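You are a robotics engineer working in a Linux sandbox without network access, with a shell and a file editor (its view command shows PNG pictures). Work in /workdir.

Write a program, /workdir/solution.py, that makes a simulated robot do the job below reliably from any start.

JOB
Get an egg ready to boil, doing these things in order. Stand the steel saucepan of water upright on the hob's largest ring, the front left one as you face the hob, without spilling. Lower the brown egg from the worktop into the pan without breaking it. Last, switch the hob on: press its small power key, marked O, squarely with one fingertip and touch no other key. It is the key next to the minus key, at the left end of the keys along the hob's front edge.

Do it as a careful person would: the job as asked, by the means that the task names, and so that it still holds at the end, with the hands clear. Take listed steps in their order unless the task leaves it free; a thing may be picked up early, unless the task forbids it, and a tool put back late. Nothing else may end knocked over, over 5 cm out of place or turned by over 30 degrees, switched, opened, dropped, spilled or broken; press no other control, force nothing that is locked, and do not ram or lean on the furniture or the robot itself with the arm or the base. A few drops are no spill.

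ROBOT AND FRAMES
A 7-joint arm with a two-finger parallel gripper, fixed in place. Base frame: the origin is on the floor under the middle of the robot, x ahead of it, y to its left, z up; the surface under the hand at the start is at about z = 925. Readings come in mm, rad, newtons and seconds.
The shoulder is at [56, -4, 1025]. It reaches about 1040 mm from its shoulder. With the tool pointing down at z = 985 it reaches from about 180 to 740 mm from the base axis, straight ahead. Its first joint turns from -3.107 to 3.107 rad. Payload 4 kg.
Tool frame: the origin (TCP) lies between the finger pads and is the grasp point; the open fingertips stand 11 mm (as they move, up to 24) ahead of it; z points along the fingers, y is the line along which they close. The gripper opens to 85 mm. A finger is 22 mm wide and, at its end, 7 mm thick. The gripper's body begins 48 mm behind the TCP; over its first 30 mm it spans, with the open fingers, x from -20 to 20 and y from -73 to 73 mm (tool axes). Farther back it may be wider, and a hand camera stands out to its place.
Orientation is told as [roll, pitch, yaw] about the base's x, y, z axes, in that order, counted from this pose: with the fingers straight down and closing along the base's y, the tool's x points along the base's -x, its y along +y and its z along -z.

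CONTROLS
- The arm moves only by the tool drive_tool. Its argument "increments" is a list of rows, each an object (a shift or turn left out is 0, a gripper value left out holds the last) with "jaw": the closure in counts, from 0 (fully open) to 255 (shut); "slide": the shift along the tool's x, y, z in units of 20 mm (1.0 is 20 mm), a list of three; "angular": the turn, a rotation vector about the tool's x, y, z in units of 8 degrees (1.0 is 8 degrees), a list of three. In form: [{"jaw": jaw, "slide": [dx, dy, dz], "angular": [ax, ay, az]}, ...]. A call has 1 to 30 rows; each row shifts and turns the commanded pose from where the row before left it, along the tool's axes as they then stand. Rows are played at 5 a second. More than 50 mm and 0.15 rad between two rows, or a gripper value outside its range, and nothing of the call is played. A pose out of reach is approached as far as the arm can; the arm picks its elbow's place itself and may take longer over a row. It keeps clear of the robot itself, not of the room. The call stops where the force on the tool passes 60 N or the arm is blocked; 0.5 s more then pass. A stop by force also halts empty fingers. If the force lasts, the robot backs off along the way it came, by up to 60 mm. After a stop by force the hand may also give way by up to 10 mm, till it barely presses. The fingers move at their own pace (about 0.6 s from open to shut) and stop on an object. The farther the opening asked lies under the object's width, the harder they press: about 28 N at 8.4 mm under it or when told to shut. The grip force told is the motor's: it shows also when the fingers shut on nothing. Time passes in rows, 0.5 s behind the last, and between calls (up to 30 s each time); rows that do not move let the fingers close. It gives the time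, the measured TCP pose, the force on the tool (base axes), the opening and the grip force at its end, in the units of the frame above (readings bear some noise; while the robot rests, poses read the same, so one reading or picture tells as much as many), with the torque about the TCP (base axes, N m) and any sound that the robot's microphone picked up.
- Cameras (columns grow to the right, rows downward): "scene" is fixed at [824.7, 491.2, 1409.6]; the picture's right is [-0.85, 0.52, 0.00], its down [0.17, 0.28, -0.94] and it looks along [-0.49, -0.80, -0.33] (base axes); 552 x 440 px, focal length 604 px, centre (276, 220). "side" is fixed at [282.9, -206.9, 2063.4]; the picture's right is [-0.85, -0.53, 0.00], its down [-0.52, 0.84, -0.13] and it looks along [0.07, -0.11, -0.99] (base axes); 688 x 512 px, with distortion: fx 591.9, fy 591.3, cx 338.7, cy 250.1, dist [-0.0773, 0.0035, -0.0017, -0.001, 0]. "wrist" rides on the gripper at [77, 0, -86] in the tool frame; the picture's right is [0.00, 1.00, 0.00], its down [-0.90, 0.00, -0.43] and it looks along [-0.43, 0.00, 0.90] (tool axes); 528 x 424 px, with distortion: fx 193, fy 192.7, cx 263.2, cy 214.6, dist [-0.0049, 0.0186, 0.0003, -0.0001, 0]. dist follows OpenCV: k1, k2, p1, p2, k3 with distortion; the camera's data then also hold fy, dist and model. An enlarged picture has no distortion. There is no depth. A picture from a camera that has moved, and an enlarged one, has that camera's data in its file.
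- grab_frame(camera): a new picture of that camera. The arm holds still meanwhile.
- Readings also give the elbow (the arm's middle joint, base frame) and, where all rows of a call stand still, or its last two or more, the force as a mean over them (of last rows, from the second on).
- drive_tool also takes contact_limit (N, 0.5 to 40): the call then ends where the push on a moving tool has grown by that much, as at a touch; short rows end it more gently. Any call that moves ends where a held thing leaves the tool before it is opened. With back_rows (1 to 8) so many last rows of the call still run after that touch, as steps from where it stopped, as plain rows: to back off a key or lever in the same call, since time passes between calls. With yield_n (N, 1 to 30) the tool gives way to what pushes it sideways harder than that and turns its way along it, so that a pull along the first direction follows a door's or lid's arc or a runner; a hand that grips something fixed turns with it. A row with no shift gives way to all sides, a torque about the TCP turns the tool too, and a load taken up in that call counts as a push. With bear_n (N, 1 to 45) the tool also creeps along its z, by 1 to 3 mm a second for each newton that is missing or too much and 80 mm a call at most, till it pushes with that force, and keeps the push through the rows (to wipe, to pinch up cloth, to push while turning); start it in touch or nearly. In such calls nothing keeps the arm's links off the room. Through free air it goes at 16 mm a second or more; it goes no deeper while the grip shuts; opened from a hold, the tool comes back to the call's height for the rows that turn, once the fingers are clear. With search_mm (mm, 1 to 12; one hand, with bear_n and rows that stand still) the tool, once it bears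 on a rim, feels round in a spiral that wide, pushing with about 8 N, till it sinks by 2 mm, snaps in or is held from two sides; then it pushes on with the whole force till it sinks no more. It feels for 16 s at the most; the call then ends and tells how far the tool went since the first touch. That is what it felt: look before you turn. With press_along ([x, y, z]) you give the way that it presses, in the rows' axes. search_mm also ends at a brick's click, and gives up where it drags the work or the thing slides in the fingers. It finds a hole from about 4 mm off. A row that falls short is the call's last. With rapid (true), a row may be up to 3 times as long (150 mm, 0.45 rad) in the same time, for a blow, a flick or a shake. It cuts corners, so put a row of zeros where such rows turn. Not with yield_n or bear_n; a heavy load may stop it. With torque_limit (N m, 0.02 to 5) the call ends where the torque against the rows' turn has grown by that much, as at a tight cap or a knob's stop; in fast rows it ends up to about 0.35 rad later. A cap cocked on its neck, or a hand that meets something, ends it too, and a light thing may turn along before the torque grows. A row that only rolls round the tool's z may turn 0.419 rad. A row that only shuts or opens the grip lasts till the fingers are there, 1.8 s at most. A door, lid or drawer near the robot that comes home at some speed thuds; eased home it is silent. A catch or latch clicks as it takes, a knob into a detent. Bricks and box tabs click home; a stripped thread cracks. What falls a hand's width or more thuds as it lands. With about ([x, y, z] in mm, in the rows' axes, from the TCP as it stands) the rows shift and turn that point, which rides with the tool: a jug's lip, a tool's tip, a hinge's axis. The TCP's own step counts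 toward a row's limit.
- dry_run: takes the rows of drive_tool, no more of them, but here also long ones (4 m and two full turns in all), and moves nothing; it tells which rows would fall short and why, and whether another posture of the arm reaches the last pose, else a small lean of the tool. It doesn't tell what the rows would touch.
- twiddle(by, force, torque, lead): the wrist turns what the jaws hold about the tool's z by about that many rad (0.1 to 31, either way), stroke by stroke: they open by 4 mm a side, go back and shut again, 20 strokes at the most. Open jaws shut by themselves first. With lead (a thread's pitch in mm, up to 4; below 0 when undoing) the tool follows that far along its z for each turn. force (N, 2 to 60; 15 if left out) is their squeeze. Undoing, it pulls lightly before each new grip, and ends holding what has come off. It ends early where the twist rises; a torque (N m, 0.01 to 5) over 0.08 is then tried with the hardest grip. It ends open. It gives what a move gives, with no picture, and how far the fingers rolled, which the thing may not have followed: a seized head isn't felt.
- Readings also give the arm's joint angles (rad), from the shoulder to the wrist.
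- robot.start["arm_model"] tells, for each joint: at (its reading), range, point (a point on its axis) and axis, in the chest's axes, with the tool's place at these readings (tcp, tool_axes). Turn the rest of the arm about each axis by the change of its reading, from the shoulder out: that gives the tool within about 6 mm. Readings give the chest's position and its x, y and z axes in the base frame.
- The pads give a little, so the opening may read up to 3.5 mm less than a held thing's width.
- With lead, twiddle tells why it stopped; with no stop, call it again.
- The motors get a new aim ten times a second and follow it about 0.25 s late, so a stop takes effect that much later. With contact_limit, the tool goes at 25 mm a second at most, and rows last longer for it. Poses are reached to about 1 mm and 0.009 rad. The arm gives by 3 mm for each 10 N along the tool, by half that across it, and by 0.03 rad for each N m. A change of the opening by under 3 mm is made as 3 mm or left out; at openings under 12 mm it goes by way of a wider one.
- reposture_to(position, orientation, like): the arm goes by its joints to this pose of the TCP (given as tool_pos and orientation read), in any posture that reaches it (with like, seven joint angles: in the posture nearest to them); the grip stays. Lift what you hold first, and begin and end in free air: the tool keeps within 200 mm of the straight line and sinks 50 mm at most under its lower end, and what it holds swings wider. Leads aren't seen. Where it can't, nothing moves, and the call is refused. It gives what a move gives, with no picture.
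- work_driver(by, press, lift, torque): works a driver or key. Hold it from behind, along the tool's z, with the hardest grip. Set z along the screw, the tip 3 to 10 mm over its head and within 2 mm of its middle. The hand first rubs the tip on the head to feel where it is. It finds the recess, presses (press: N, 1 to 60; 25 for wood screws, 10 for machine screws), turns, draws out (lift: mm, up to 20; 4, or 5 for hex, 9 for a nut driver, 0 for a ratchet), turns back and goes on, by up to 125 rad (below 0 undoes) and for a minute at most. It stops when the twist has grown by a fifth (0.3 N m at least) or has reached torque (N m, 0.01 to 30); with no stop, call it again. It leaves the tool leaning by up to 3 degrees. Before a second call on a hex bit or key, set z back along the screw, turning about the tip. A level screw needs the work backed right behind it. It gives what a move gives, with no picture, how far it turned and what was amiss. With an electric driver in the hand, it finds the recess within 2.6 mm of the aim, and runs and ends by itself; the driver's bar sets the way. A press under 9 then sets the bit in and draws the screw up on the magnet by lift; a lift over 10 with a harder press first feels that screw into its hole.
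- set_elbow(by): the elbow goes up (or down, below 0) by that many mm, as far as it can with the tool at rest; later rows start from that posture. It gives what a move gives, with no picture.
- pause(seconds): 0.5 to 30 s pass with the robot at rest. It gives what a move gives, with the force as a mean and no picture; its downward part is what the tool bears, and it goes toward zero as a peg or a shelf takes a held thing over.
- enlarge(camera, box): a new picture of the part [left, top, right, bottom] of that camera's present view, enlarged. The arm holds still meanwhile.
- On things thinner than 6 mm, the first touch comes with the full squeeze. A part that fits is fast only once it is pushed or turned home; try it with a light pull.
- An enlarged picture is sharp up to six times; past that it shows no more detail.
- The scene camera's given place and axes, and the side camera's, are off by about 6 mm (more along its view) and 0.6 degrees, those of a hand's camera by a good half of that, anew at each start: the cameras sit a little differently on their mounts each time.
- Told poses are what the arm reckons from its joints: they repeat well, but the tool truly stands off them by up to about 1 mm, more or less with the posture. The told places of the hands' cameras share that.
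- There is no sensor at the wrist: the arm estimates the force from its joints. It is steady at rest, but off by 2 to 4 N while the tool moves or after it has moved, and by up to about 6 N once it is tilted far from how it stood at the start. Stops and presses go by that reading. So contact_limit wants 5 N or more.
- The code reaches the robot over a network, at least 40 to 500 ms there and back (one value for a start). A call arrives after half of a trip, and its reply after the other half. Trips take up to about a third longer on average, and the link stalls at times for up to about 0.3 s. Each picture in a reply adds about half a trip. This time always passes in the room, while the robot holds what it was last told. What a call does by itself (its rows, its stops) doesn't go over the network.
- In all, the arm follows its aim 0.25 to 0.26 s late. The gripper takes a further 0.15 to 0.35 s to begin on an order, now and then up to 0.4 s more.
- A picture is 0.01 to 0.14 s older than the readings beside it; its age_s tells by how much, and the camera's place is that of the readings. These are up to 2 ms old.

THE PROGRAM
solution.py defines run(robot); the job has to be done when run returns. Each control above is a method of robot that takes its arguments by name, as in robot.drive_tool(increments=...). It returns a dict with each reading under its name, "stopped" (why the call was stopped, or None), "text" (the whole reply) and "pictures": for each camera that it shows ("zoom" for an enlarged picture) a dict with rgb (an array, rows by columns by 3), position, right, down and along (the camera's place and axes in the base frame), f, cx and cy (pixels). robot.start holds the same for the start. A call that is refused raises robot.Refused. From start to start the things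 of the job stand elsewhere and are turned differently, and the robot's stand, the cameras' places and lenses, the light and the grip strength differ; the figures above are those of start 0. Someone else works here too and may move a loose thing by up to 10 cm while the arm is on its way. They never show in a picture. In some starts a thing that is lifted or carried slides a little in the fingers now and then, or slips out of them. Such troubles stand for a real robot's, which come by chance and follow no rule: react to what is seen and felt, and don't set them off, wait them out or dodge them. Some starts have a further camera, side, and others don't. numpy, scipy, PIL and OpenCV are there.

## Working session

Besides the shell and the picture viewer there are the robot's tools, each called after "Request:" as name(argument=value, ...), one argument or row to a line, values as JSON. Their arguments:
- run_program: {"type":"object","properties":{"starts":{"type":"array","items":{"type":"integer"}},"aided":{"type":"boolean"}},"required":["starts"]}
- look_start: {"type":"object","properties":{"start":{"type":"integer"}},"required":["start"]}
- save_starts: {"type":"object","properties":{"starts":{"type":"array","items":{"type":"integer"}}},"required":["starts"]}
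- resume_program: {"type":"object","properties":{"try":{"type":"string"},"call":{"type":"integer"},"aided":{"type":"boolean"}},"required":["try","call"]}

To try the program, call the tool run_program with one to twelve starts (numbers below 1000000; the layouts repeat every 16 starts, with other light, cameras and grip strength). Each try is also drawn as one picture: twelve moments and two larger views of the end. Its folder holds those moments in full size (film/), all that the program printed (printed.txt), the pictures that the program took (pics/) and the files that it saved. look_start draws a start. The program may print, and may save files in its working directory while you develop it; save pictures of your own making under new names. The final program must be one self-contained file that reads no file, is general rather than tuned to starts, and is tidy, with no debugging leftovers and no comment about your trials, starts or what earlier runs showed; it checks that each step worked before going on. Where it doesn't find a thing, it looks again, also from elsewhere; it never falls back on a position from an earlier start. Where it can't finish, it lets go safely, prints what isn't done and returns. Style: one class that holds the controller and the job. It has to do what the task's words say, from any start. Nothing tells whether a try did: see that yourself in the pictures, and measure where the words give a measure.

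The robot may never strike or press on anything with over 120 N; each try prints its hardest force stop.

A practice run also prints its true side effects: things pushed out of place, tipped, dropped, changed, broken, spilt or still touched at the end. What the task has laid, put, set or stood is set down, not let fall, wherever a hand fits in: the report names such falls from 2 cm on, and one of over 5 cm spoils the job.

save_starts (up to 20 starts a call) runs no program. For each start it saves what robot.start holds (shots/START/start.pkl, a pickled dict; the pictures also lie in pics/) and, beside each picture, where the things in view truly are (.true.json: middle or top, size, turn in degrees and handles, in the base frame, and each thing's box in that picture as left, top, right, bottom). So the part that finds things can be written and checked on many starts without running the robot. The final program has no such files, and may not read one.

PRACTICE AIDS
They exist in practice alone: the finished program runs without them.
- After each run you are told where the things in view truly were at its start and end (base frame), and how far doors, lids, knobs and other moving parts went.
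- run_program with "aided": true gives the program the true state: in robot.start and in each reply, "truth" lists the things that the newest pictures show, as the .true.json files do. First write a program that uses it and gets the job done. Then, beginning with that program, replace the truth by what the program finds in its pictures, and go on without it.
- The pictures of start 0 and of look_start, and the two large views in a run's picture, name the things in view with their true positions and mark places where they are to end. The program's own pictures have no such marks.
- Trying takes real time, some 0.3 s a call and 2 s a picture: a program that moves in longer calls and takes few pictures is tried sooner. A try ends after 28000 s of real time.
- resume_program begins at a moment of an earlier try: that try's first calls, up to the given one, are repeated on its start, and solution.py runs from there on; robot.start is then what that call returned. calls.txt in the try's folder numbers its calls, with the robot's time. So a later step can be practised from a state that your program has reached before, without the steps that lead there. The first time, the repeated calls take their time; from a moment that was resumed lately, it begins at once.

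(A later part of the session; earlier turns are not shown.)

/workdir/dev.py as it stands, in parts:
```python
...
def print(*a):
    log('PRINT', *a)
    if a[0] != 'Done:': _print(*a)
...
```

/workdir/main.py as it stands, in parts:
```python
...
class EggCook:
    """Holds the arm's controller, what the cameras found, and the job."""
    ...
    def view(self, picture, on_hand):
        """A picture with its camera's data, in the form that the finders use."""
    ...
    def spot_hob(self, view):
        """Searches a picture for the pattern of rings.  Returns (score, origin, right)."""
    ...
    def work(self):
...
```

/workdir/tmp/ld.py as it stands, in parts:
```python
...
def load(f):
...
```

Request:
run_program(
  starts=[52012,61341,70446,83215,91007,27501,33316,48815,57230,66444,74129,88806],
)

```text
start 52012: the program ran to its end; ended at 157 s after 70 calls; force stops 0; side effects: none; picture: runs/017_start52012/film.png
truly, at the start (base frame, mm): saucepan middle [443.0, -345.0, 986.0], turned -142.0 degrees; hob front left ring top [255.0, -612.0, 931.0], turned -135.0 degrees; egg middle [286.0, -227.0, 945.0], turned 176.0 degrees; hob power key middle [123.0, -505.0, 931.0], slid to -0.0 (shut 0.0, open 2.0)
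truly, at the end (base frame, mm): saucepan middle [206.0, -658.0, 992.0], turned -136.0 degrees; hob front left ring top [255.0, -612.0, 931.0], turned -135.0 degrees; egg middle [270.0, -620.0, 956.0], turned 114.0 degrees; hob power key middle [123.0, -505.0, 931.0], slid to -0.0 (shut 0.0, open 2.0); hob minus key middle [95.0, -533.0, 931.0], slid to -0.0 (shut 0.0, open 2.0); hob plus key middle [67.0, -561.0, 931.0], slid to -0.0 (shut 0.0, open 2.0); hob one zone key middle [24.0, -604.0, 931.0], slid to -0.0 (shut 0.0, open 2.0); hob two zone key middle [-4.0, -632.0, 931.0], slid to -0.0 (shut 0.0, open 2.0); hob three zone key middle [-32.0, -660.0, 931.0], slid to -0.0 (shut 0.0, open 2.0); hob four zone key middle [-61.0, -689.0, 931.0], slid to -0.0 (shut 0.0, open 2.0); cutlery drawer middle [107.0, -692.0, 787.0], slid to 0.0 (shut 0.0, open 410.0)
truly, parts that move: hob power key slides from 0 (shut) to 2 (open) mm: -0 at the start, -0 to 0.8 on the way, -0 at the end; hob minus key slides from 0 (shut) to 2 (open) mm: -0 at the start, -0 to -0 on the way, -0 at the end; hob plus key slides from 0 (shut) to 2 (open) mm: -0 at the start, -0 to -0 on the way, -0 at the end; hob one zone key slides from 0 (shut) to 2 (open) mm: -0 at the start, -0 to -0 on the way, -0 at the end; hob two zone key slides from 0 (shut) to 2 (open) mm: -0 at the start, -0 to -0 on the way, -0 at the end; hob three zone key slides from 0 (shut) to 2 (open) mm: -0 at the start, -0 to -0 on the way, -0 at the end; hob four zone key slides from 0 (shut) to 2 (open) mm: -0 at the start, -0 to -0 on the way, -0 at the end; cutlery drawer slides from 0 (shut) to 410 (open) mm: 0 at the start, 0 to 0 on the way, 0 at the end
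Done: standing the saucepan on the ring
Done: lowering the egg into the pan
Done: switching the hob on

start 61341: the program ran to its end; ended at 140 s after 68 calls; force stops 0; side effects: none; picture: runs/017_start61341/film.png
truly, at the start (base frame, mm): saucepan middle [550.0, -257.0, 986.0], turned -134.0 degrees; hob front left ring top [325.0, -612.0, 931.0], turned -135.0 degrees; egg middle [478.0, -140.0, 945.0], turned -50.0 degrees; hob power key middle [194.0, -505.0, 931.0], slid to -0.0 (shut 0.0, open 2.0); hob minus key middle [166.0, -533.0, 931.0], slid to -0.0 (shut 0.0, open 2.0); hob plus key middle [137.0, -561.0, 931.0], slid to -0.0 (shut 0.0, open 2.0); hob one zone key middle [95.0, -604.0, 931.0], slid to -0.0 (shut 0.0, open 2.0); hob two zone key middle [67.0, -632.0, 931.0], slid to -0.0 (shut 0.0, open 2.0); hob three zone key middle [38.0, -660.0, 931.0], slid to -0.0 (shut 0.0, open 2.0); hob four zone key middle [10.0, -689.0, 931.0], slid to -0.0 (shut 0.0, open 2.0)
truly, at the end (base frame, mm): saucepan middle [270.0, -666.0, 992.0], turned -135.0 degrees; hob front left ring top [325.0, -612.0, 931.0], turned -135.0 degrees; egg middle [332.0, -628.0, 956.0], turned -66.0 degrees; hob power key middle [194.0, -505.0, 931.0], slid to -0.0 (shut 0.0, open 2.0); hob minus key middle [166.0, -533.0, 931.0], slid to -0.0 (shut 0.0, open 2.0); hob plus key middle [137.0, -561.0, 931.0], slid to -0.0 (shut 0.0, open 2.0); hob one zone key middle [95.0, -604.0, 931.0], slid to -0.0 (shut 0.0, open 2.0); hob two zone key middle [67.0, -632.0, 931.0], slid to -0.0 (shut 0.0, open 2.0); hob three zone key middle [38.0, -660.0, 931.0], slid to -0.0 (shut 0.0, open 2.0); hob four zone key middle [10.0, -689.0,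 931.0], slid to -0.0 (shut 0.0, open 2.0); cutlery drawer middle [178.0, -692.0, 787.0], slid to 0.0 (shut 0.0, open 410.0)
truly, parts that move: hob power key slides from 0 (shut) to 2 (open) mm: -0 at the start, -0 to 1.4 on the way, -0 at the end; hob minus key slides from 0 (shut) to 2 (open) mm: -0 at the start, -0 to -0 on the way, -0 at the end; hob plus key slides from 0 (shut) to 2 (open) mm: -0 at the start, -0 to -0 on the way, -0 at the end; hob one zone key slides from 0 (shut) to 2 (open) mm: -0 at the start, -0 to -0 on the way, -0 at the end; hob two zone key slides from 0 (shut) to 2 (open) mm: -0 at the start, -0 to -0 on the way, -0 at the end; hob three zone key slides from 0 (shut) to 2 (open) mm: -0 at the start, -0 to -0 on the way, -0 at the end; hob four zone key slides from 0 (shut) to 2 (open) mm: -0 at the start, -0 to -0 on the way, -0 at the end; cutlery drawer slides from 0 (shut) to 410 (open) mm: 0 at the start, 0 to 0 on the way, 0 at the end
Done: standing the saucepan on the ring
Done: lowering the egg into the pan
Done: switching the hob on

start 70446: the program ran to its end; ended at 142 s after 72 calls; force stops 0; side effects: none; picture: runs/017_start70446/film.png
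truly, at the start (base frame, mm): saucepan middle [588.0, -227.0, 986.0], turned 124.0 degrees; hob front left ring top [361.0, -647.0, 931.0], turned -135.0 degrees; egg middle [415.0, -336.0, 945.0], turned 6.0 degrees; hob power key middle [229.0, -540.0, 931.0], slid to -0.0 (shut 0.0, open 2.0)
truly, at the end (base frame, mm): saucepan middle [411.0, -584.0, 992.0], turned 52.0 degrees; hob front left ring top [361.0, -647.0, 931.0], turned -135.0 degrees; egg middle [380.0, -660.0, 956.0], turned -54.0 degrees; hob power key middle [229.0, -540.0, 931.0], slid to -0.0 (shut 0.0, open 2.0); hob minus key middle [201.0, -568.0, 931.0], slid to -0.0 (shut 0.0, open 2.0); hob plus key middle [173.0, -597.0, 931.0], slid to -0.0 (shut 0.0, open 2.0); hob one zone key middle [130.0, -639.0, 931.0], slid to -0.0 (shut 0.0, open 2.0); hob two zone key middle [102.0, -667.0, 931.0], slid to -0.0 (shut 0.0, open 2.0); hob three zone key middle [74.0, -696.0, 931.0], slid to -0.0 (shut 0.0, open 2.0); hob four zone key middle [45.0, -724.0, 931.0], slid to -0.0 (shut 0.0, open 2.0); cutlery drawer middle [213.0, -727.0, 787.0], slid to 0.0 (shut 0.0, open 410.0)
truly, parts that move: hob power key slides from 0 (shut) to 2 (open) mm: -0 at the start, -0 to 0.6 on the way, -0 at the end; hob minus key slides from 0 (shut) to 2 (open) mm: -0 at the start, -0 to -0 on the way, -0 at the end; hob plus key slides from 0 (shut) to 2 (open) mm: -0 at the start, -0 to -0 on the way, -0 at the end; hob one zone key slides from 0 (shut) to 2 (open) mm: -0 at the start, -0 to -0 on the way, -0 at the end; hob two zone key slides from 0 (shut) to 2 (open) mm: -0 at the start, -0 to -0 on the way, -0 at the end; hob three zone key slides from 0 (shut) to 2 (open) mm: -0 at the start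, -0 to -0 on the way, -0 at the end; hob four zone key slides from 0 (shut) to 2 (open) mm: -0 at the start, -0 to -0 on the way, -0 at the end; cutlery drawer slides from 0 (shut) to 410 (open) mm: 0 at the start, 0 to 0 on the way, 0 at the end
Done: standing the saucepan on the ring
Done: lowering the egg into the pan
Done: switching the hob on

start 83215: the program ran to its end; ended at 170 s after 86 calls; force stops 0; side effects: none; picture: runs/017_start83215/film.png
truly, at the start (base frame, mm): saucepan middle [506.0, -153.0, 986.0], turned 75.0 degrees; hob front left ring top [255.0, -612.0, 931.0], turned -135.0 degrees; egg middle [382.0, -360.0, 945.0], turned -107.0 degrees; hob power key middle [123.0, -505.0, 931.0], slid to -0.0 (shut 0.0, open 2.0)
truly, at the end (base frame, mm): saucepan middle [325.0, -575.0, 992.0], turned 32.0 degrees; hob front left ring top [255.0, -612.0, 931.0], turned -135.0 degrees; egg middle [268.0, -639.0, 956.0], turned -65.0 degrees; hob power key middle [123.0, -505.0, 931.0], slid to -0.0 (shut 0.0, open 2.0); hob minus key middle [95.0, -533.0, 931.0], slid to -0.0 (shut 0.0, open 2.0); hob plus key middle [67.0, -561.0, 931.0], slid to -0.0 (shut 0.0, open 2.0); hob one zone key middle [24.0, -604.0, 931.0], slid to -0.0 (shut 0.0, open 2.0); hob two zone key middle [-4.0, -632.0, 931.0], slid to -0.0 (shut 0.0, open 2.0); hob three zone key middle [-32.0, -660.0, 931.0], slid to -0.0 (shut 0.0, open 2.0); hob four zone key middle [-61.0, -689.0, 931.0], slid to -0.0 (shut 0.0, open 2.0)
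truly, parts that move: hob power key slides from 0 (shut) to 2 (open) mm: -0 at the start, -0 to 1.3 on the way, -0 at the end; hob minus key slides from 0 (shut) to 2 (open) mm: -0 at the start, -0 to -0 on the way, -0 at the end; hob plus key slides from 0 (shut) to 2 (open) mm: -0 at the start, -0 to -0 on the way, -0 at the end; hob one zone key slides from 0 (shut) to 2 (open) mm: -0 at the start, -0 to -0 on the way, -0 at the end; hob two zone key slides from 0 (shut) to 2 (open) mm: -0 at the start, -0 to -0 on the way, -0 at the end; hob three zone key slides from 0 (shut) to 2 (open) mm: -0 at the start, -0 to -0 on the way, -0 at the end; hob four zone key slides from 0 (shut) to 2 (open) mm: -0 at the start, -0 to -0 on the way, -0 at the end; kettle switch turns from 0 (shut) to 14 (open) degrees: 0 at the start, 0 to 0 on the way, 0 at the end
stand_pan: the saucepan slipped or touched, and was set down on the way
Done: standing the saucepan on the ring
Done: lowering the egg into the pan
Done: switching the hob on

start 91007: the program ran to its end; ended at 152 s after 68 calls; force stops 0; side effects: none; picture: runs/017_start91007/film.png
truly, at the start (base frame, mm): saucepan middle [506.0, -153.0, 986.0], turned 75.0 degrees; hob front left ring top [255.0, -612.0, 931.0], turned -135.0 degrees; egg middle [382.0, -360.0, 945.0], turned -107.0 degrees; hob power key middle [123.0, -505.0, 931.0], slid to -0.0 (shut 0.0, open 2.0)
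truly, at the end (base frame, mm): saucepan middle [319.0, -581.0, 992.0], turned 29.0 degrees; hob front left ring top [255.0, -612.0, 931.0], turned -135.0 degrees; egg middle [259.0, -637.0, 956.0], turned -71.0 degrees; hob power key middle [123.0, -505.0, 931.0], slid to -0.0 (shut 0.0, open 2.0); hob minus key middle [95.0, -533.0, 931.0], slid to -0.0 (shut 0.0, open 2.0); hob plus key middle [67.0, -561.0, 931.0], slid to -0.0 (shut 0.0, open 2.0); hob one zone key middle [24.0, -604.0, 931.0], slid to -0.0 (shut 0.0, open 2.0); hob two zone key middle [-4.0, -632.0, 931.0], slid to -0.0 (shut 0.0, open 2.0); hob three zone key middle [-32.0, -660.0, 931.0], slid to -0.0 (shut 0.0, open 2.0); hob four zone key middle [-61.0, -689.0, 931.0], slid to -0.0 (shut 0.0, open 2.0); cutlery drawer middle [107.0, -692.0, 787.0], slid to 0.0 (shut 0.0, open 410.0)
truly, parts that move: hob power key slides from 0 (shut) to 2 (open) mm: -0 at the start, -0 to 0.9 on the way, -0 at the end; hob minus key slides from 0 (shut) to 2 (open) mm: -0 at the start, -0 to -0 on the way, -0 at the end; hob plus key slides from 0 (shut) to 2 (open) mm: -0 at the start, -0 to -0 on the way, -0 at the end; hob one zone key slides from 0 (shut) to 2 (open) mm: -0 at the start, -0 to -0 on the way, -0 at the end; hob two zone key slides from 0 (shut) to 2 (open) mm: -0 at the start, -0 to -0 on the way, -0 at the end; hob three zone key slides from 0 (shut) to 2 (open) mm: -0 at the start, -0 to -0 on the way, -0 at the end; hob four zone key slides from 0 (shut) to 2 (open) mm: -0 at the start, -0 to -0 on the way, -0 at the end; cutlery drawer slides from 0 (shut) to 410 (open) mm: 0 at the start, 0 to 0 on the way, 0 at the end
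Done: standing the saucepan on the ring
Done: lowering the egg into the pan
Done: switching the hob on

start 27501: the program ran to its end; ended at 152 s after 70 calls; force stops 0; side effects: none; picture: runs/017_start27501/film.png
truly, at the start (base frame, mm): saucepan middle [550.0, -257.0, 986.0], turned -134.0 degrees; hob front left ring top [325.0, -612.0, 931.0], turned -135.0 degrees; egg middle [478.0, -140.0, 945.0], turned -50.0 degrees; hob power key middle [194.0, -505.0, 931.0], slid to -0.0 (shut 0.0, open 2.0); hob minus key middle [166.0, -533.0, 931.0], slid to -0.0 (shut 0.0, open 2.0); hob plus key middle [137.0, -561.0, 931.0], slid to -0.0 (shut 0.0, open 2.0)
truly, at the end (base frame, mm): saucepan middle [265.0, -665.0, 992.0], turned -136.0 degrees; hob front left ring top [325.0, -612.0, 931.0], turned -135.0 degrees; egg middle [326.0, -627.0, 956.0], turned -65.0 degrees; hob power key middle [194.0, -505.0, 931.0], slid to -0.0 (shut 0.0, open 2.0); hob minus key middle [166.0, -533.0, 931.0], slid to -0.0 (shut 0.0, open 2.0); hob plus key middle [137.0, -561.0, 931.0], slid to -0.0 (shut 0.0, open 2.0); hob one zone key middle [95.0, -604.0, 931.0], slid to -0.0 (shut 0.0, open 2.0); hob two zone key middle [67.0, -632.0, 931.0], slid to -0.0 (shut 0.0, open 2.0); hob three zone key middle [38.0, -660.0, 931.0], slid to -0.0 (shut 0.0, open 2.0); hob four zone key middle [10.0, -689.0, 931.0], slid to -0.0 (shut 0.0, open 2.0); cutlery drawer middle [178.0, -692.0, 787.0], slid to 0.0 (shut 0.0, open 410.0)
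truly, parts that move: hob power key slides from 0 (shut) to 2 (open) mm: -0 at the start, -0 to 0.7 on the way, -0 at the end; hob minus key slides from 0 (shut) to 2 (open) mm: -0 at the start, -0 to -0 on the way, -0 at the end; hob plus key slides from 0 (shut) to 2 (open) mm: -0 at the start, -0 to -0 on the way, -0 at the end; hob one zone key slides from 0 (shut) to 2 (open) mm: -0 at the start, -0 to -0 on the way, -0 at the end; hob two zone key slides from 0 (shut) to 2 (open) mm: -0 at the start, -0 to -0 on the way, -0 at the end; hob three zone key slides from 0 (shut) to 2 (open) mm: -0 at the start, -0 to -0 on the way, -0 at the end; hob four zone key slides from 0 (shut) to 2 (open) mm: -0 at the start, -0 to -0 on the way, -0 at the end; cutlery drawer slides from 0 (shut) to 410 (open) mm: 0 at the start, 0 to 0 on the way, 0 at the end
Done: standing the saucepan on the ring
Done: lowering the egg into the pan
Done: switching the hob on

start 33316: the program ran to its end; ended at 141 s after 70 calls; force stops 0; side effects: none; picture: runs/017_start33316/film.png
truly, at the start (base frame, mm): saucepan middle [590.0, -358.0, 986.0], turned 36.0 degrees; hob front left ring top [290.0, -718.0, 931.0], turned -135.0 degrees; egg middle [338.0, -367.0, 945.0], turned 22.0 degrees; hob power key middle [158.0, -611.0, 931.0], slid to -0.0 (shut 0.0, open 2.0); hob minus key middle [130.0, -639.0, 931.0], slid to -0.0 (shut 0.0, open 2.0)
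truly, at the end (base frame, mm): saucepan middle [368.0, -731.0, 992.0], turned -8.0 degrees; hob front left ring top [290.0, -718.0, 931.0], turned -135.0 degrees; egg middle [303.0, -746.0, 956.0], turned -72.0 degrees; hob power key middle [158.0, -611.0, 931.0], slid to -0.0 (shut 0.0, open 2.0); hob minus key middle [130.0, -639.0, 931.0], slid to -0.0 (shut 0.0, open 2.0); hob plus key middle [102.0, -668.0, 931.0], slid to -0.0 (shut 0.0, open 2.0); hob one zone key middle [59.0, -710.0, 931.0], slid to -0.0 (shut 0.0, open 2.0); hob two zone key middle [31.0, -738.0, 931.0], slid to -0.0 (shut 0.0, open 2.0); hob three zone key middle [3.0, -767.0, 931.0], slid to -0.0 (shut 0.0, open 2.0); hob four zone key middle [-25.0, -795.0, 931.0], slid to -0.0 (shut 0.0, open 2.0); cutlery drawer middle [142.0, -798.0, 787.0], slid to 0.0 (shut 0.0, open 410.0)
truly, parts that move: hob power key slides from 0 (shut) to 2 (open) mm: -0 at the start, -0 to 1.4 on the way, -0 at the end; hob minus key slides from 0 (shut) to 2 (open) mm: -0 at the start, -0 to -0 on the way, -0 at the end; hob plus key slides from 0 (shut) to 2 (open) mm: -0 at the start, -0 to -0 on the way, -0 at the end; hob one zone key slides from 0 (shut) to 2 (open) mm: -0 at the start, -0 to -0 on the way, -0 at the end; hob two zone key slides from 0 (shut) to 2 (open) mm: -0 at the start, -0 to -0 on the way, -0 at the end; hob three zone key slides from 0 (shut) to 2 (open) mm: -0 at the start, -0 to -0 on the way, -0 at the end; hob four zone key slides from 0 (shut) to 2 (open) mm: -0 at the start, -0 to -0 on the way, -0 at the end; cutlery drawer slides from 0 (shut) to 410 (open) mm: 0 at the start, 0 to 0 on the way, 0 at the end
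Done: standing the saucepan on the ring
Done: lowering the egg into the pan
Done: switching the hob on

start 48815: the program ran to its end; ended at 168 s after 70 calls; force stops 0; side effects: none; picture: runs/017_start48815/film.png
truly, at the start (base frame, mm): saucepan middle [506.0, -153.0, 986.0], turned 75.0 degrees; hob front left ring top [254.0, -612.0, 931.0], turned -135.0 degrees; egg middle [382.0, -360.0, 945.0], turned -107.0 degrees; hob power key middle [123.0, -505.0, 931.0], slid to -0.0 (shut 0.0, open 2.0)
truly, at the end (base frame, mm): saucepan middle [319.0, -574.0, 992.0], turned 29.0 degrees; hob front left ring top [254.0, -612.0, 931.0], turned -135.0 degrees; egg middle [261.0, -631.0, 956.0], turned -71.0 degrees; hob power key middle [123.0, -505.0, 931.0], slid to -0.0 (shut 0.0, open 2.0); hob minus key middle [95.0, -533.0, 931.0], slid to -0.0 (shut 0.0, open 2.0); hob plus key middle [66.0, -561.0, 931.0], slid to -0.0 (shut 0.0, open 2.0); hob one zone key middle [24.0, -604.0, 931.0], slid to -0.0 (shut 0.0, open 2.0); hob two zone key middle [-4.0, -632.0, 931.0], slid to -0.0 (shut 0.0, open 2.0); hob three zone key middle [-33.0, -660.0, 931.0], slid to -0.0 (shut 0.0, open 2.0); hob four zone key middle [-61.0, -689.0, 931.0], slid to -0.0 (shut 0.0, open 2.0); cutlery drawer middle [107.0, -692.0, 787.0], slid to 0.0 (shut 0.0, open 410.0)
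truly, parts that move: hob power key slides from 0 (shut) to 2 (open) mm: -0 at the start, -0 to 0.9 on the way, -0 at the end; hob minus key slides from 0 (shut) to 2 (open) mm: -0 at the start, -0 to -0 on the way, -0 at the end; hob plus key slides from 0 (shut) to 2 (open) mm: -0 at the start, -0 to -0 on the way, -0 at the end; hob one zone key slides from 0 (shut) to 2 (open) mm: -0 at the start, -0 to -0 on the way, -0 at the end; hob two zone key slides from 0 (shut) to 2 (open) mm: -0 at the start, -0 to -0 on the way, -0 at the end; hob three zone key slides from 0 (shut) to 2 (open) mm: -0 at the start, -0 to -0 on the way, -0 at the end; hob four zone key slides from 0 (shut) to 2 (open) mm: -0 at the start, -0 to -0 on the way, -0 at the end; cutlery drawer slides from 0 (shut) to 410 (open) mm: 0 at the start, 0 to 0 on the way, 0 at the end
Done: standing the saucepan on the ring
Done: lowering the egg into the pan
Done: switching the hob on

start 57230: the program ran to its end; ended at 139 s after 71 calls; force stops 0; side effects: none; picture: runs/017_start57230/film.png
truly, at the start (base frame, mm): saucepan middle [588.0, -227.0, 986.0], turned 124.0 degrees; hob front left ring top [361.0, -647.0, 931.0], turned -135.0 degrees; egg middle [415.0, -336.0, 945.0], turned 6.0 degrees; hob power key middle [229.0, -540.0, 931.0], slid to -0.0 (shut 0.0, open 2.0); hob minus key middle [201.0, -568.0, 931.0], slid to -0.0 (shut 0.0, open 2.0)
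truly, at the end (base frame, mm): saucepan middle [413.0, -586.0, 992.0], turned 51.0 degrees; hob front left ring top [361.0, -647.0, 931.0], turned -135.0 degrees; egg middle [377.0, -663.0, 956.0], turned -64.0 degrees; hob power key middle [229.0, -540.0, 931.0], slid to -0.0 (shut 0.0, open 2.0); hob minus key middle [201.0, -568.0, 931.0], slid to -0.0 (shut 0.0, open 2.0); hob plus key middle [173.0, -597.0, 931.0], slid to -0.0 (shut 0.0, open 2.0); hob one zone key middle [130.0, -639.0, 931.0], slid to -0.0 (shut 0.0, open 2.0); hob two zone key middle [102.0, -667.0, 931.0], slid to -0.0 (shut 0.0, open 2.0); hob three zone key middle [74.0, -696.0, 931.0], slid to -0.0 (shut 0.0, open 2.0); hob four zone key middle [45.0, -724.0, 931.0], slid to -0.0 (shut 0.0, open 2.0); cutlery drawer middle [213.0, -727.0, 787.0], slid to 0.0 (shut 0.0, open 410.0)
truly, parts that move: hob power key slides from 0 (shut) to 2 (open) mm: -0 at the start, -0 to 1.3 on the way, -0 at the end; hob minus key slides from 0 (shut) to 2 (open) mm: -0 at the start, -0 to -0 on the way, -0 at the end; hob plus key slides from 0 (shut) to 2 (open) mm: -0 at the start, -0 to -0 on the way, -0 at the end; hob one zone key slides from 0 (shut) to 2 (open) mm: -0 at the start, -0 to -0 on the way, -0 at the end; hob two zone key slides from 0 (shut) to 2 (open) mm: -0 at the start, -0 to -0 on the way, -0 at the end; hob three zone key slides from 0 (shut) to 2 (open) mm: -0 at the start, -0 to -0 on the way, -0 at the end; hob four zone key slides from 0 (shut) to 2 (open) mm: -0 at the start, -0 to -0 on the way, -0 at the end; cutlery drawer slides from 0 (shut) to 410 (open) mm: 0 at the start, 0 to 0 on the way, 0 at the end
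Done: standing the saucepan on the ring
Done: lowering the egg into the pan
Done: switching the hob on

start 66444: the program ran to its end; ended at 147 s after 69 calls; force stops 0; side effects: none; picture: runs/017_start66444/film.png
truly, at the start (base frame, mm): saucepan middle [443.0, -346.0, 986.0], turned -142.0 degrees; hob front left ring top [254.0, -612.0, 931.0], turned -135.0 degrees; egg middle [286.0, -227.0, 945.0], turned 176.0 degrees; hob power key middle [123.0, -505.0, 931.0], slid to -0.0 (shut 0.0, open 2.0)
truly, at the end (base frame, mm): saucepan middle [198.0, -658.0, 992.0], turned -142.0 degrees; hob front left ring top [254.0, -612.0, 931.0], turned -135.0 degrees; egg middle [266.0, -633.0, 956.0], turned 116.0 degrees; hob power key middle [123.0, -505.0, 931.0], slid to -0.0 (shut 0.0, open 2.0); hob minus key middle [95.0, -533.0, 931.0], slid to -0.0 (shut 0.0, open 2.0); hob plus key middle [66.0, -561.0, 931.0], slid to -0.0 (shut 0.0, open 2.0); hob one zone key middle [24.0, -604.0, 931.0], slid to -0.0 (shut 0.0, open 2.0); hob two zone key middle [-4.0, -632.0, 931.0], slid to -0.0 (shut 0.0, open 2.0); hob three zone key middle [-33.0, -660.0, 931.0], slid to -0.0 (shut 0.0, open 2.0); hob four zone key middle [-61.0, -689.0, 931.0], slid to -0.0 (shut 0.0, open 2.0); cutlery drawer middle [107.0, -692.0, 787.0], slid to 0.0 (shut 0.0, open 410.0)
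truly, parts that move: hob power key slides from 0 (shut) to 2 (open) mm: -0 at the start, -0 to 1.2 on the way, -0 at the end; hob minus key slides from 0 (shut) to 2 (open) mm: -0 at the start, -0 to -0 on the way, -0 at the end; hob plus key slides from 0 (shut) to 2 (open) mm: -0 at the start, -0 to -0 on the way, -0 at the end; hob one zone key slides from 0 (shut) to 2 (open) mm: -0 at the start, -0 to -0 on the way, -0 at the end; hob two zone key slides from 0 (shut) to 2 (open) mm: -0 at the start, -0 to -0 on the way, -0 at the end; hob three zone key slides from 0 (shut) to 2 (open) mm: -0 at the start, -0 to -0 on the way, -0 at the end; hob four zone key slides from 0 (shut) to 2 (open) mm: -0 at the start, -0 to -0 on the way, -0 at the end; cutlery drawer slides from 0 (shut) to 410 (open) mm: 0 at the start, 0 to 0 on the way, 0 at the end
Done: standing the saucepan on the ring
Done: lowering the egg into the pan
Done: switching the hob on

start 74129: the program ran to its end; ended at 141 s after 70 calls; force stops 0; side effects: none; picture: runs/017_start74129/film.png
truly, at the start (base frame, mm): saucepan middle [525.0, -420.0, 986.0], turned -135.0 degrees; hob front left ring top [325.0, -682.0, 931.0], turned -135.0 degrees; egg middle [447.0, -290.0, 945.0], turned 14.0 degrees; hob power key middle [194.0, -576.0, 931.0], slid to -0.0 (shut 0.0, open 2.0)
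truly, at the end (base frame, mm): saucepan middle [271.0, -732.0, 992.0], turned -134.0 degrees; hob front left ring top [325.0, -682.0, 931.0], turned -135.0 degrees; egg middle [330.0, -694.0, 956.0], turned -66.0 degrees; hob power key middle [194.0, -576.0, 931.0], slid to -0.0 (shut 0.0, open 2.0); hob minus key middle [166.0, -604.0, 931.0], slid to -0.0 (shut 0.0, open 2.0); hob plus key middle [137.0, -632.0, 931.0], slid to -0.0 (shut 0.0, open 2.0); hob one zone key middle [95.0, -675.0, 931.0], slid to -0.0 (shut 0.0, open 2.0); hob two zone key middle [67.0, -703.0, 931.0], slid to -0.0 (shut 0.0, open 2.0); hob three zone key middle [38.0, -731.0, 931.0], slid to -0.0 (shut 0.0, open 2.0); hob four zone key middle [10.0, -759.0, 931.0], slid to -0.0 (shut 0.0, open 2.0)
truly, parts that move: hob power key slides from 0 (shut) to 2 (open) mm: -0 at the start, -0 to 1.4 on the way, -0 at the end; hob minus key slides from 0 (shut) to 2 (open) mm: -0 at the start, -0 to -0 on the way, -0 at the end; hob plus key slides from 0 (shut) to 2 (open) mm: -0 at the start, -0 to -0 on the way, -0 at the end; hob one zone key slides from 0 (shut) to 2 (open) mm: -0 at the start, -0 to -0 on the way, -0 at the end; hob two zone key slides from 0 (shut) to 2 (open) mm: -0 at the start, -0 to -0 on the way, -0 at the end; hob three zone key slides from 0 (shut) to 2 (open) mm: -0 at the start, -0 to -0 on the way, -0 at the end; hob four zone key slides from 0 (shut) to 2 (open) mm: -0 at the start, -0 to -0 on the way, -0 at the end; cutlery drawer slides from 0 (shut) to 410 (open) mm: 0 at the start, 0 to 0 on the way, 0 at the end
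Done: standing the saucepan on the ring
Done: lowering the egg into the pan
Done: switching the hob on

start 88806: the program ran to its end; ended at 142 s after 70 calls; force stops 0; side effects: none; picture: runs/017_start88806/film.png
truly, at the start (base frame, mm): saucepan middle [550.0, -266.0, 986.0], turned -40.0 degrees; hob front left ring top [290.0, -647.0, 931.0], turned -135.0 degrees; egg middle [316.0, -329.0, 945.0], turned 34.0 degrees; hob power key middle [158.0, -540.0, 931.0], slid to -0.0 (shut 0.0, open 2.0)
truly, at the end (base frame, mm): saucepan middle [238.0, -706.0, 992.0], turned -131.0 degrees; hob front left ring top [290.0, -647.0, 931.0], turned -135.0 degrees; egg middle [294.0, -667.0, 956.0], turned -72.0 degrees; hob power key middle [158.0, -540.0, 931.0], slid to -0.0 (shut 0.0, open 2.0); hob minus key middle [130.0, -568.0, 931.0], slid to -0.0 (shut 0.0, open 2.0); hob plus key middle [102.0, -597.0, 931.0], slid to -0.0 (shut 0.0, open 2.0); hob one zone key middle [60.0, -639.0, 931.0], slid to -0.0 (shut 0.0, open 2.0); hob two zone key middle [31.0, -668.0, 931.0], slid to -0.0 (shut 0.0, open 2.0); hob three zone key middle [3.0, -696.0, 931.0], slid to -0.0 (shut 0.0, open 2.0); hob four zone key middle [-25.0, -724.0, 931.0], slid to -0.0 (shut 0.0, open 2.0)
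truly, parts that move: hob power key slides from 0 (shut) to 2 (open) mm: -0 at the start, -0 to 0.5 on the way, -0 at the end; hob minus key slides from 0 (shut) to 2 (open) mm: -0 at the start, -0 to -0 on the way, -0 at the end; hob plus key slides from 0 (shut) to 2 (open) mm: -0 at the start, -0 to -0 on the way, -0 at the end; hob one zone key slides from 0 (shut) to 2 (open) mm: -0 at the start, -0 to -0 on the way, -0 at the end; hob two zone key slides from 0 (shut) to 2 (open) mm: -0 at the start, -0 to -0 on the way, -0 at the end; hob three zone key slides from 0 (shut) to 2 (open) mm: -0 at the start, -0 to -0 on the way, -0 at the end; hob four zone key slides from 0 (shut) to 2 (open) mm: -0 at the start, -0 to -0 on the way, -0 at the end; cutlery drawer slides from 0 (shut) to 410 (open) mm: 0 at the start, 0 to 0 on the way, 0 at the end
Done: standing the saucepan on the ring
Done: lowering the egg into the pan
Done: switching the hob on
```

```bash
cd /workdir && python3 - <<'E'
import numpy as np,cv2,glob
D={52012:(206,-658,-136,255,-612,270,-620),61341:(270,-666,-135,325,-612,332,-628),70446:(411,-584,52,361,-647,380,-660),83215:(325,-575,32,255,-612,268,-639),91007:(319,-581,29,255,-612,259,-637),27501:(265,-665,-136,325,-612,326,-627),33316:(368,-731,-8,290,-718,303,-746),48815:(319,-574,29,254,-612,261,-631),57230:(413,-586,51,361,-647,377,-663),66444:(198,-658,-142,254,-612,266,-633),74129:(271,-732,-134,325,-682,330,-694),88806:(238,-706,-131,290,-647,294,-667)}
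ims=[]
for k,(x,y,a,rx,ry,ex,ey) in D.items():
    c=complex(x,y)-76*np.exp(1j*np.radians(a))
    print(k,'pan off ring %.1f'%abs(c-complex(rx,ry)),'egg off pan %.1f'%abs(c-complex(ex,ey)), 'side cam' if glob.glob('runs/017_start%d/pics/*side*'%k) else '')
    f=cv2.imread('runs/017_start%d/film.png'%k)[600:1000,60:580]
    f=cv2.resize(f,(390,300)); cv2.putText(f,str(k),(5,20),0,0.7,(0,255,255),2); ims.append(f)
cv2.imwrite('tmp/a.png',np.vstack([np.hstack(ims[i:i+4]) for i in (0,4,8)]))
E
cmp main.py solution.py && cmp solution.py runs/017_start83215/solution.py && echo same
```

```text
52012 pan off ring 8.8 egg off pan 17.5 side cam
61341 pan off ring 1.3 egg off pan 17.8 side cam
70446 pan off ring 4.5 egg off pan 22.6 side cam
83215 pan off ring 6.4 egg off pan 24.9 side cam
91007 pan off ring 6.3 egg off pan 20.2 side cam
27501 pan off ring 5.3 egg off pan 16.1 side cam
33316 pan off ring 3.7 egg off pan 27.6 side cam
48815 pan off ring 1.9 egg off pan 21.9 side cam
57230 pan off ring 4.6 egg off pan 21.5 side cam
66444 pan off ring 4.0 egg off pan 23.3 side cam
74129 pan off ring 4.8 egg off pan 17.8 side cam
88806 pan off ring 2.7 egg off pan 19.4 side cam
same
```

View /workdir/tmp/a.png

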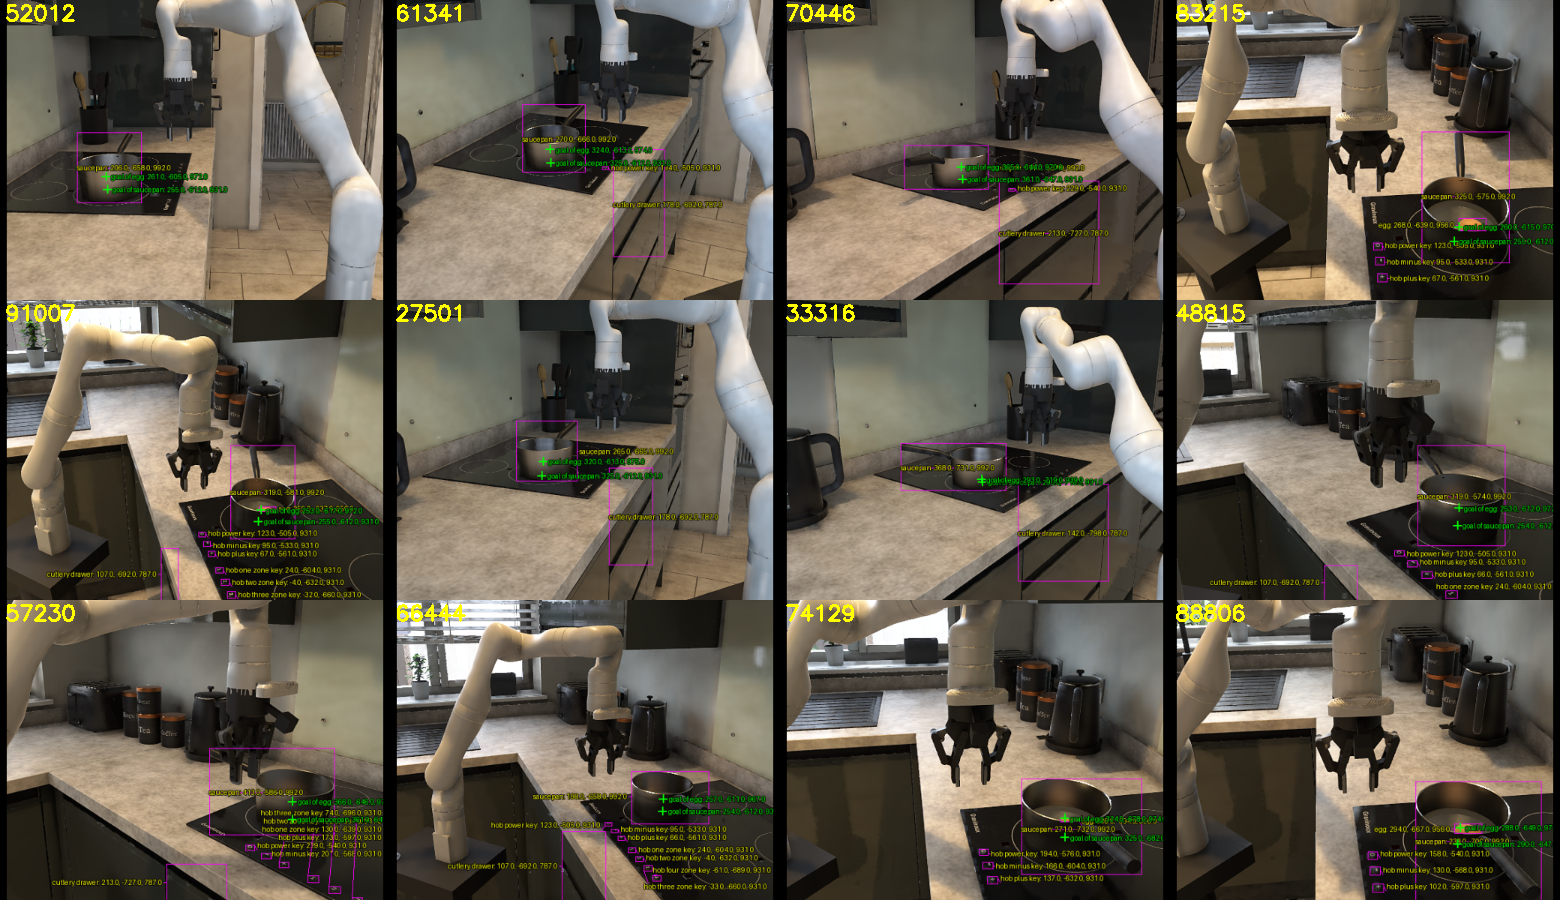

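View /workdir/runs/017_start83215/film.png

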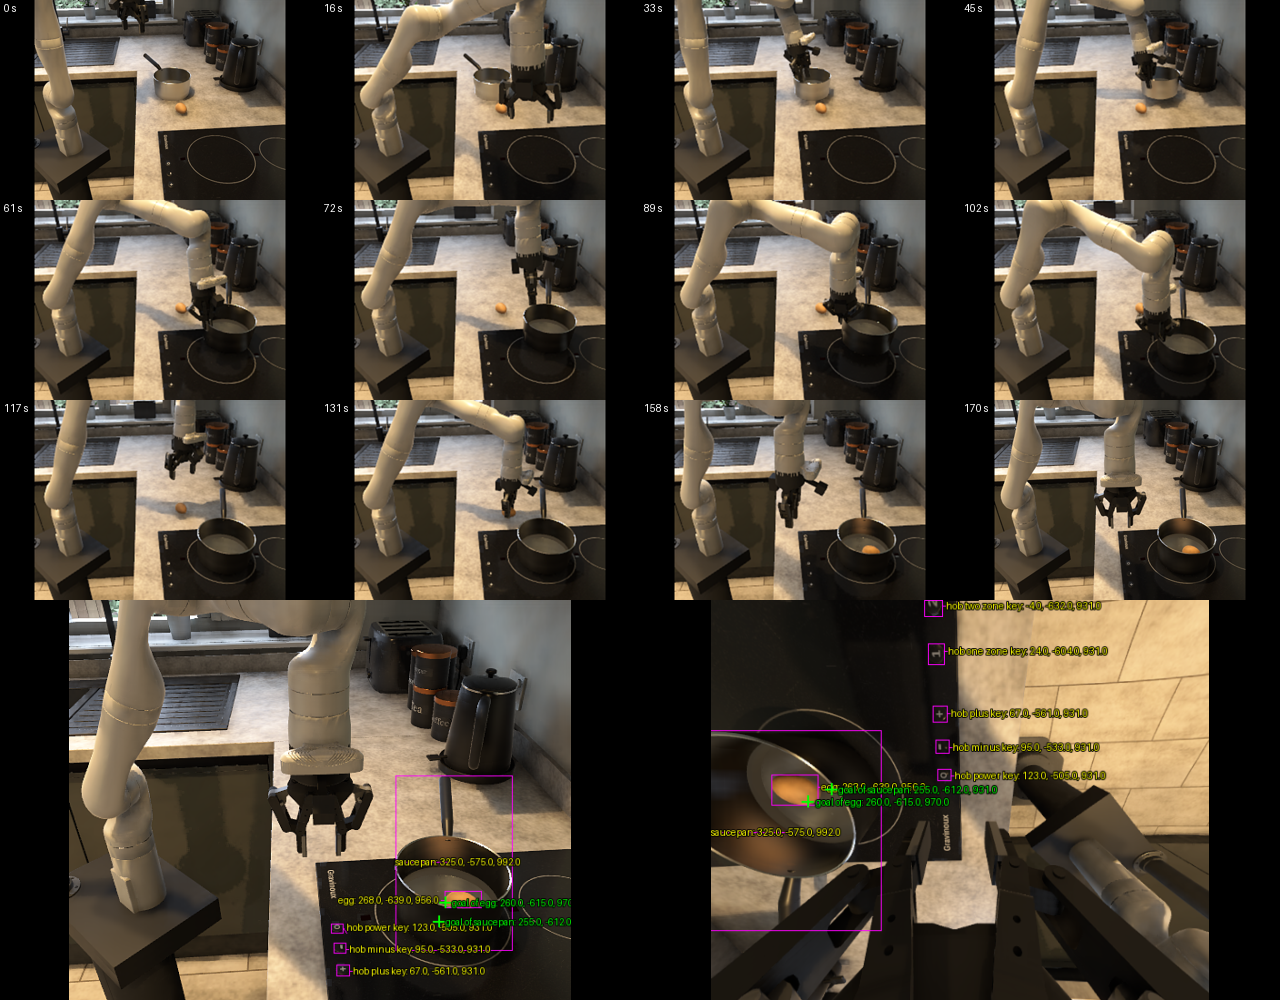

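```bash
cd /workdir && sed -n 16,30p runs/017_start83215/calls.txt | tr '\n' ';'; echo; ls runs/017_start83215/pics | head -6 | tr '\n' ' '; echo; echo "without side:"; for d in shots/* runs/01[1237]*; do ls $d/pics 2>/dev/null | grep -q side || echo -n "$d "; done; echo; python3 - <<'E'
import pickle,glob
print([(d.split('/')[1],list(pickle.load(open(d,'rb'))['pictures'])) for d in sorted(glob.glob('shots/*/start.pkl')) if 'side' not in pickle.load(open(d,'rb'))['pictures']])
E
```

```text
16 31.9 s drive_tool;17 32.9 s drive_tool;18 35.6 s drive_tool;19 37.6 s drive_tool;20 39.5 s drive_tool;21 44.6 s drive_tool;22 49.1 s drive_tool;23 54.3 s drive_tool;24 58.6 s drive_tool;25 60.9 s drive_tool;26 63.4 s drive_tool;27 65.2 s drive_tool;28 66.8 s drive_tool;29 67.7 s drive_tool;30 70.2 s drive_tool;
000_scene.json 000_scene.png 000_side.json 000_side.png 000_wrist.json 000_wrist.png 
without side:

[]
```

```bash
cd /workdir && cat > solution.py <<'E'
def run(robot):
    print({k: robot.start.get(k) for k in ('tool_pos', 'ft_force', 'opening', 'grip_force', 'stopped', 'heard')})
E
cat > tmp/t_noside.py <<'E'
import sys,pickle,glob,json,numpy as np
sys.path.insert(0,'/workdir')
from main import *
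class R: pass
bad=0
for d in sorted(glob.glob('/workdir/shots/*/start.pkl')):
    r=R(); r.start=pickle.load(open(d,'rb')); c=EggCook(r)
    ring=None
    for f in glob.glob(d[:-9]+'**/*.true.json',recursive=True):
        t=json.load(open(f)); t=t if isinstance(t,list) else t.get('things',t.get('truth'))
        for x in t:
            if 'ring' in x['name']: ring=complex(*(x.get('top') or x.get('centre'))[:2])
    out=[]
    for n in ('scene','wrist'):
        s,o,rt=c.spot_hob(c.view(r.start['pictures'][n],n=='wrist'))
        out.append((round(float(s),2), None if o is None else round(abs(o-ring))))
    best=max(out,key=lambda x:x[0])
    ok=best[0]>=0.15 and best[1]<60
    bad+=not ok
    print(d.split('/')[3],out,'' if ok else 'LOOK AROUND',end=' | ')
print('\nneeds more:',bad)
E
python3 tmp/t_noside.py
```

```text
0 [(0.61, 25), (0.52, 9)]  | 1 [(0.62, 33), (0.38, 8)]  | 10 [(0.79, 15), (0.65, 5)]  | 1000 [(0.48, 3), (0.59, 3)]  | 11 [(0.41, 9), (0.52, 2)]  | 12 [(0.28, 22), (0.15, 400)]  | 123459 [(0.81, 9), (0.47, 3)]  | 13 [(0.64, 6), (0.12, 358)]  | 14 [(0.47, 37), (0.07, 517)]  | 15 [(0.26, 9), (0.59, 7)]  | 16 [(0.45, 6), (0.43, 6)]  | 17 [(0.57, 35), (0.09, 394)]  | 18 [(0.26, 14), (0.33, 5)]  | 19 [(0.33, 17), (0.21, 9)]  | 2 [(0.86, 10), (0.44, 2)]  | 20 [(0.38, 13), (0.16, 5)]  | 21 [(0.66, 10), (0.13, 2)]  | 22 [(0.49, 14), (0.47, 5)]  | 23 [(0.34, 12), (0.45, 5)]  | 24 [(0.88, 16), (0.49, 13)]  | 25 [(0.44, 25), (0.14, 2)]  | 26 [(0.4, 48), (0.47, 9)]  | 27 [(0.42, 15), (0.23, 10)]  | 28 [(0.58, 17), (0.26, 2)]  | 29 [(0.44, 24), (0.56, 3)]  | 3 [(0.31, 6), (0.33, 3)]  | 30 [(0.64, 33), (0.54, 6)]  | 31 [(0.37, 26), (0.47, 3)]  | 4 [(0.44, 5), (0.33, 2)]  | 5 [(0.67, 13), (0.46, 2)]  | 5001 [(0.33, 6), (0.51, 5)]  | 6 [(0.44, 22), (0.32, 13)]  | 7 [(0.53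, 54), (0.08, 307)]  | 77778 [(0.32, 3), (0.54, 9)]  | 8 [(0.29, 2), (0.52, 3)]  | 9 [(0.4, 8), (0.37, 5)]  | 
needs more: 0
```

Request:
resume_program(
  try="017_start83215",
  call=24,
  aided=true,
)

```text
start 83215: the program ran to its end; ended at 59 s after 0 calls; force stops 0; side effects: saucepan is still touched; picture: runs/018_start83215/film.png
truly, at the start (base frame, mm): saucepan middle [506.0, -153.0, 986.0], turned 75.0 degrees; hob front left ring top [255.0, -612.0, 931.0], turned -135.0 degrees; egg middle [382.0, -360.0, 945.0], turned -107.0 degrees; hob power key middle [123.0, -505.0, 931.0], slid to -0.0 (shut 0.0, open 2.0)
truly, at the end (base frame, mm): saucepan middle [412.0, -544.0, 992.0], turned 29.0 degrees; hob front left ring top [255.0, -612.0, 931.0], turned -135.0 degrees; egg middle [382.0, -360.0, 945.0], turned -107.0 degrees; hob power key middle [123.0, -505.0, 931.0], slid to -0.0 (shut 0.0, open 2.0); hob minus key middle [95.0, -533.0, 931.0], slid to -0.0 (shut 0.0, open 2.0); hob plus key middle [67.0, -561.0, 931.0], slid to -0.0 (shut 0.0, open 2.0); hob one zone key middle [24.0, -604.0, 931.0], slid to -0.0 (shut 0.0, open 2.0); hob two zone key middle [-4.0, -632.0, 931.0], slid to -0.0 (shut 0.0, open 2.0); hob three zone key middle [-32.0, -660.0, 931.0], slid to -0.0 (shut 0.0, open 2.0); hob four zone key middle [-61.0, -689.0, 931.0], slid to -0.0 (shut 0.0, open 2.0)
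truly, parts that move: hob power key slides from 0 (shut) to 2 (open) mm: -0 at the start, -0 to -0 on the way, -0 at the end; hob minus key slides from 0 (shut) to 2 (open) mm: -0 at the start, -0 to -0 on the way, -0 at the end; hob plus key slides from 0 (shut) to 2 (open) mm: -0 at the start, -0 to -0 on the way, -0 at the end; hob one zone key slides from 0 (shut) to 2 (open) mm: -0 at the start, -0 to -0 on the way, -0 at the end; hob two zone key slides from 0 (shut) to 2 (open) mm: -0 at the start, -0 to -0 on the way, -0 at the end; hob three zone key slides from 0 (shut) to 2 (open) mm: -0 at the start, -0 to -0 on the way, -0 at the end; hob four zone key slides from 0 (shut) to 2 (open) mm: -0 at the start, -0 to -0 on the way, -0 at the end; kettle switch turns from 0 (shut) to 14 (open) degrees: 0 at the start, 0 to 0 on the way, 0 at the end
{'tool_pos': [274.4, -540.7, 1025.5], 'ft_force': [1.9, 0.6, -2.2], 'opening': 3.2, 'grip_force': 27.6, 'stopped': None, 'heard': None}
```

```bash
cd /workdir && cp main.py solution.py && cat >> solution.py <<'E'


def run(robot):
    egg = [t for t in robot.start['truth'] if t['name'] == 'egg'][0]
    robot.start['pictures'].pop('side')
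    if round(egg['centre'][0]) != 307:
        robot.start['pictures'].pop('scene')
    print(list(robot.start['pictures']))
    EggCook(robot).work()
E
```

```text
(no output)
```

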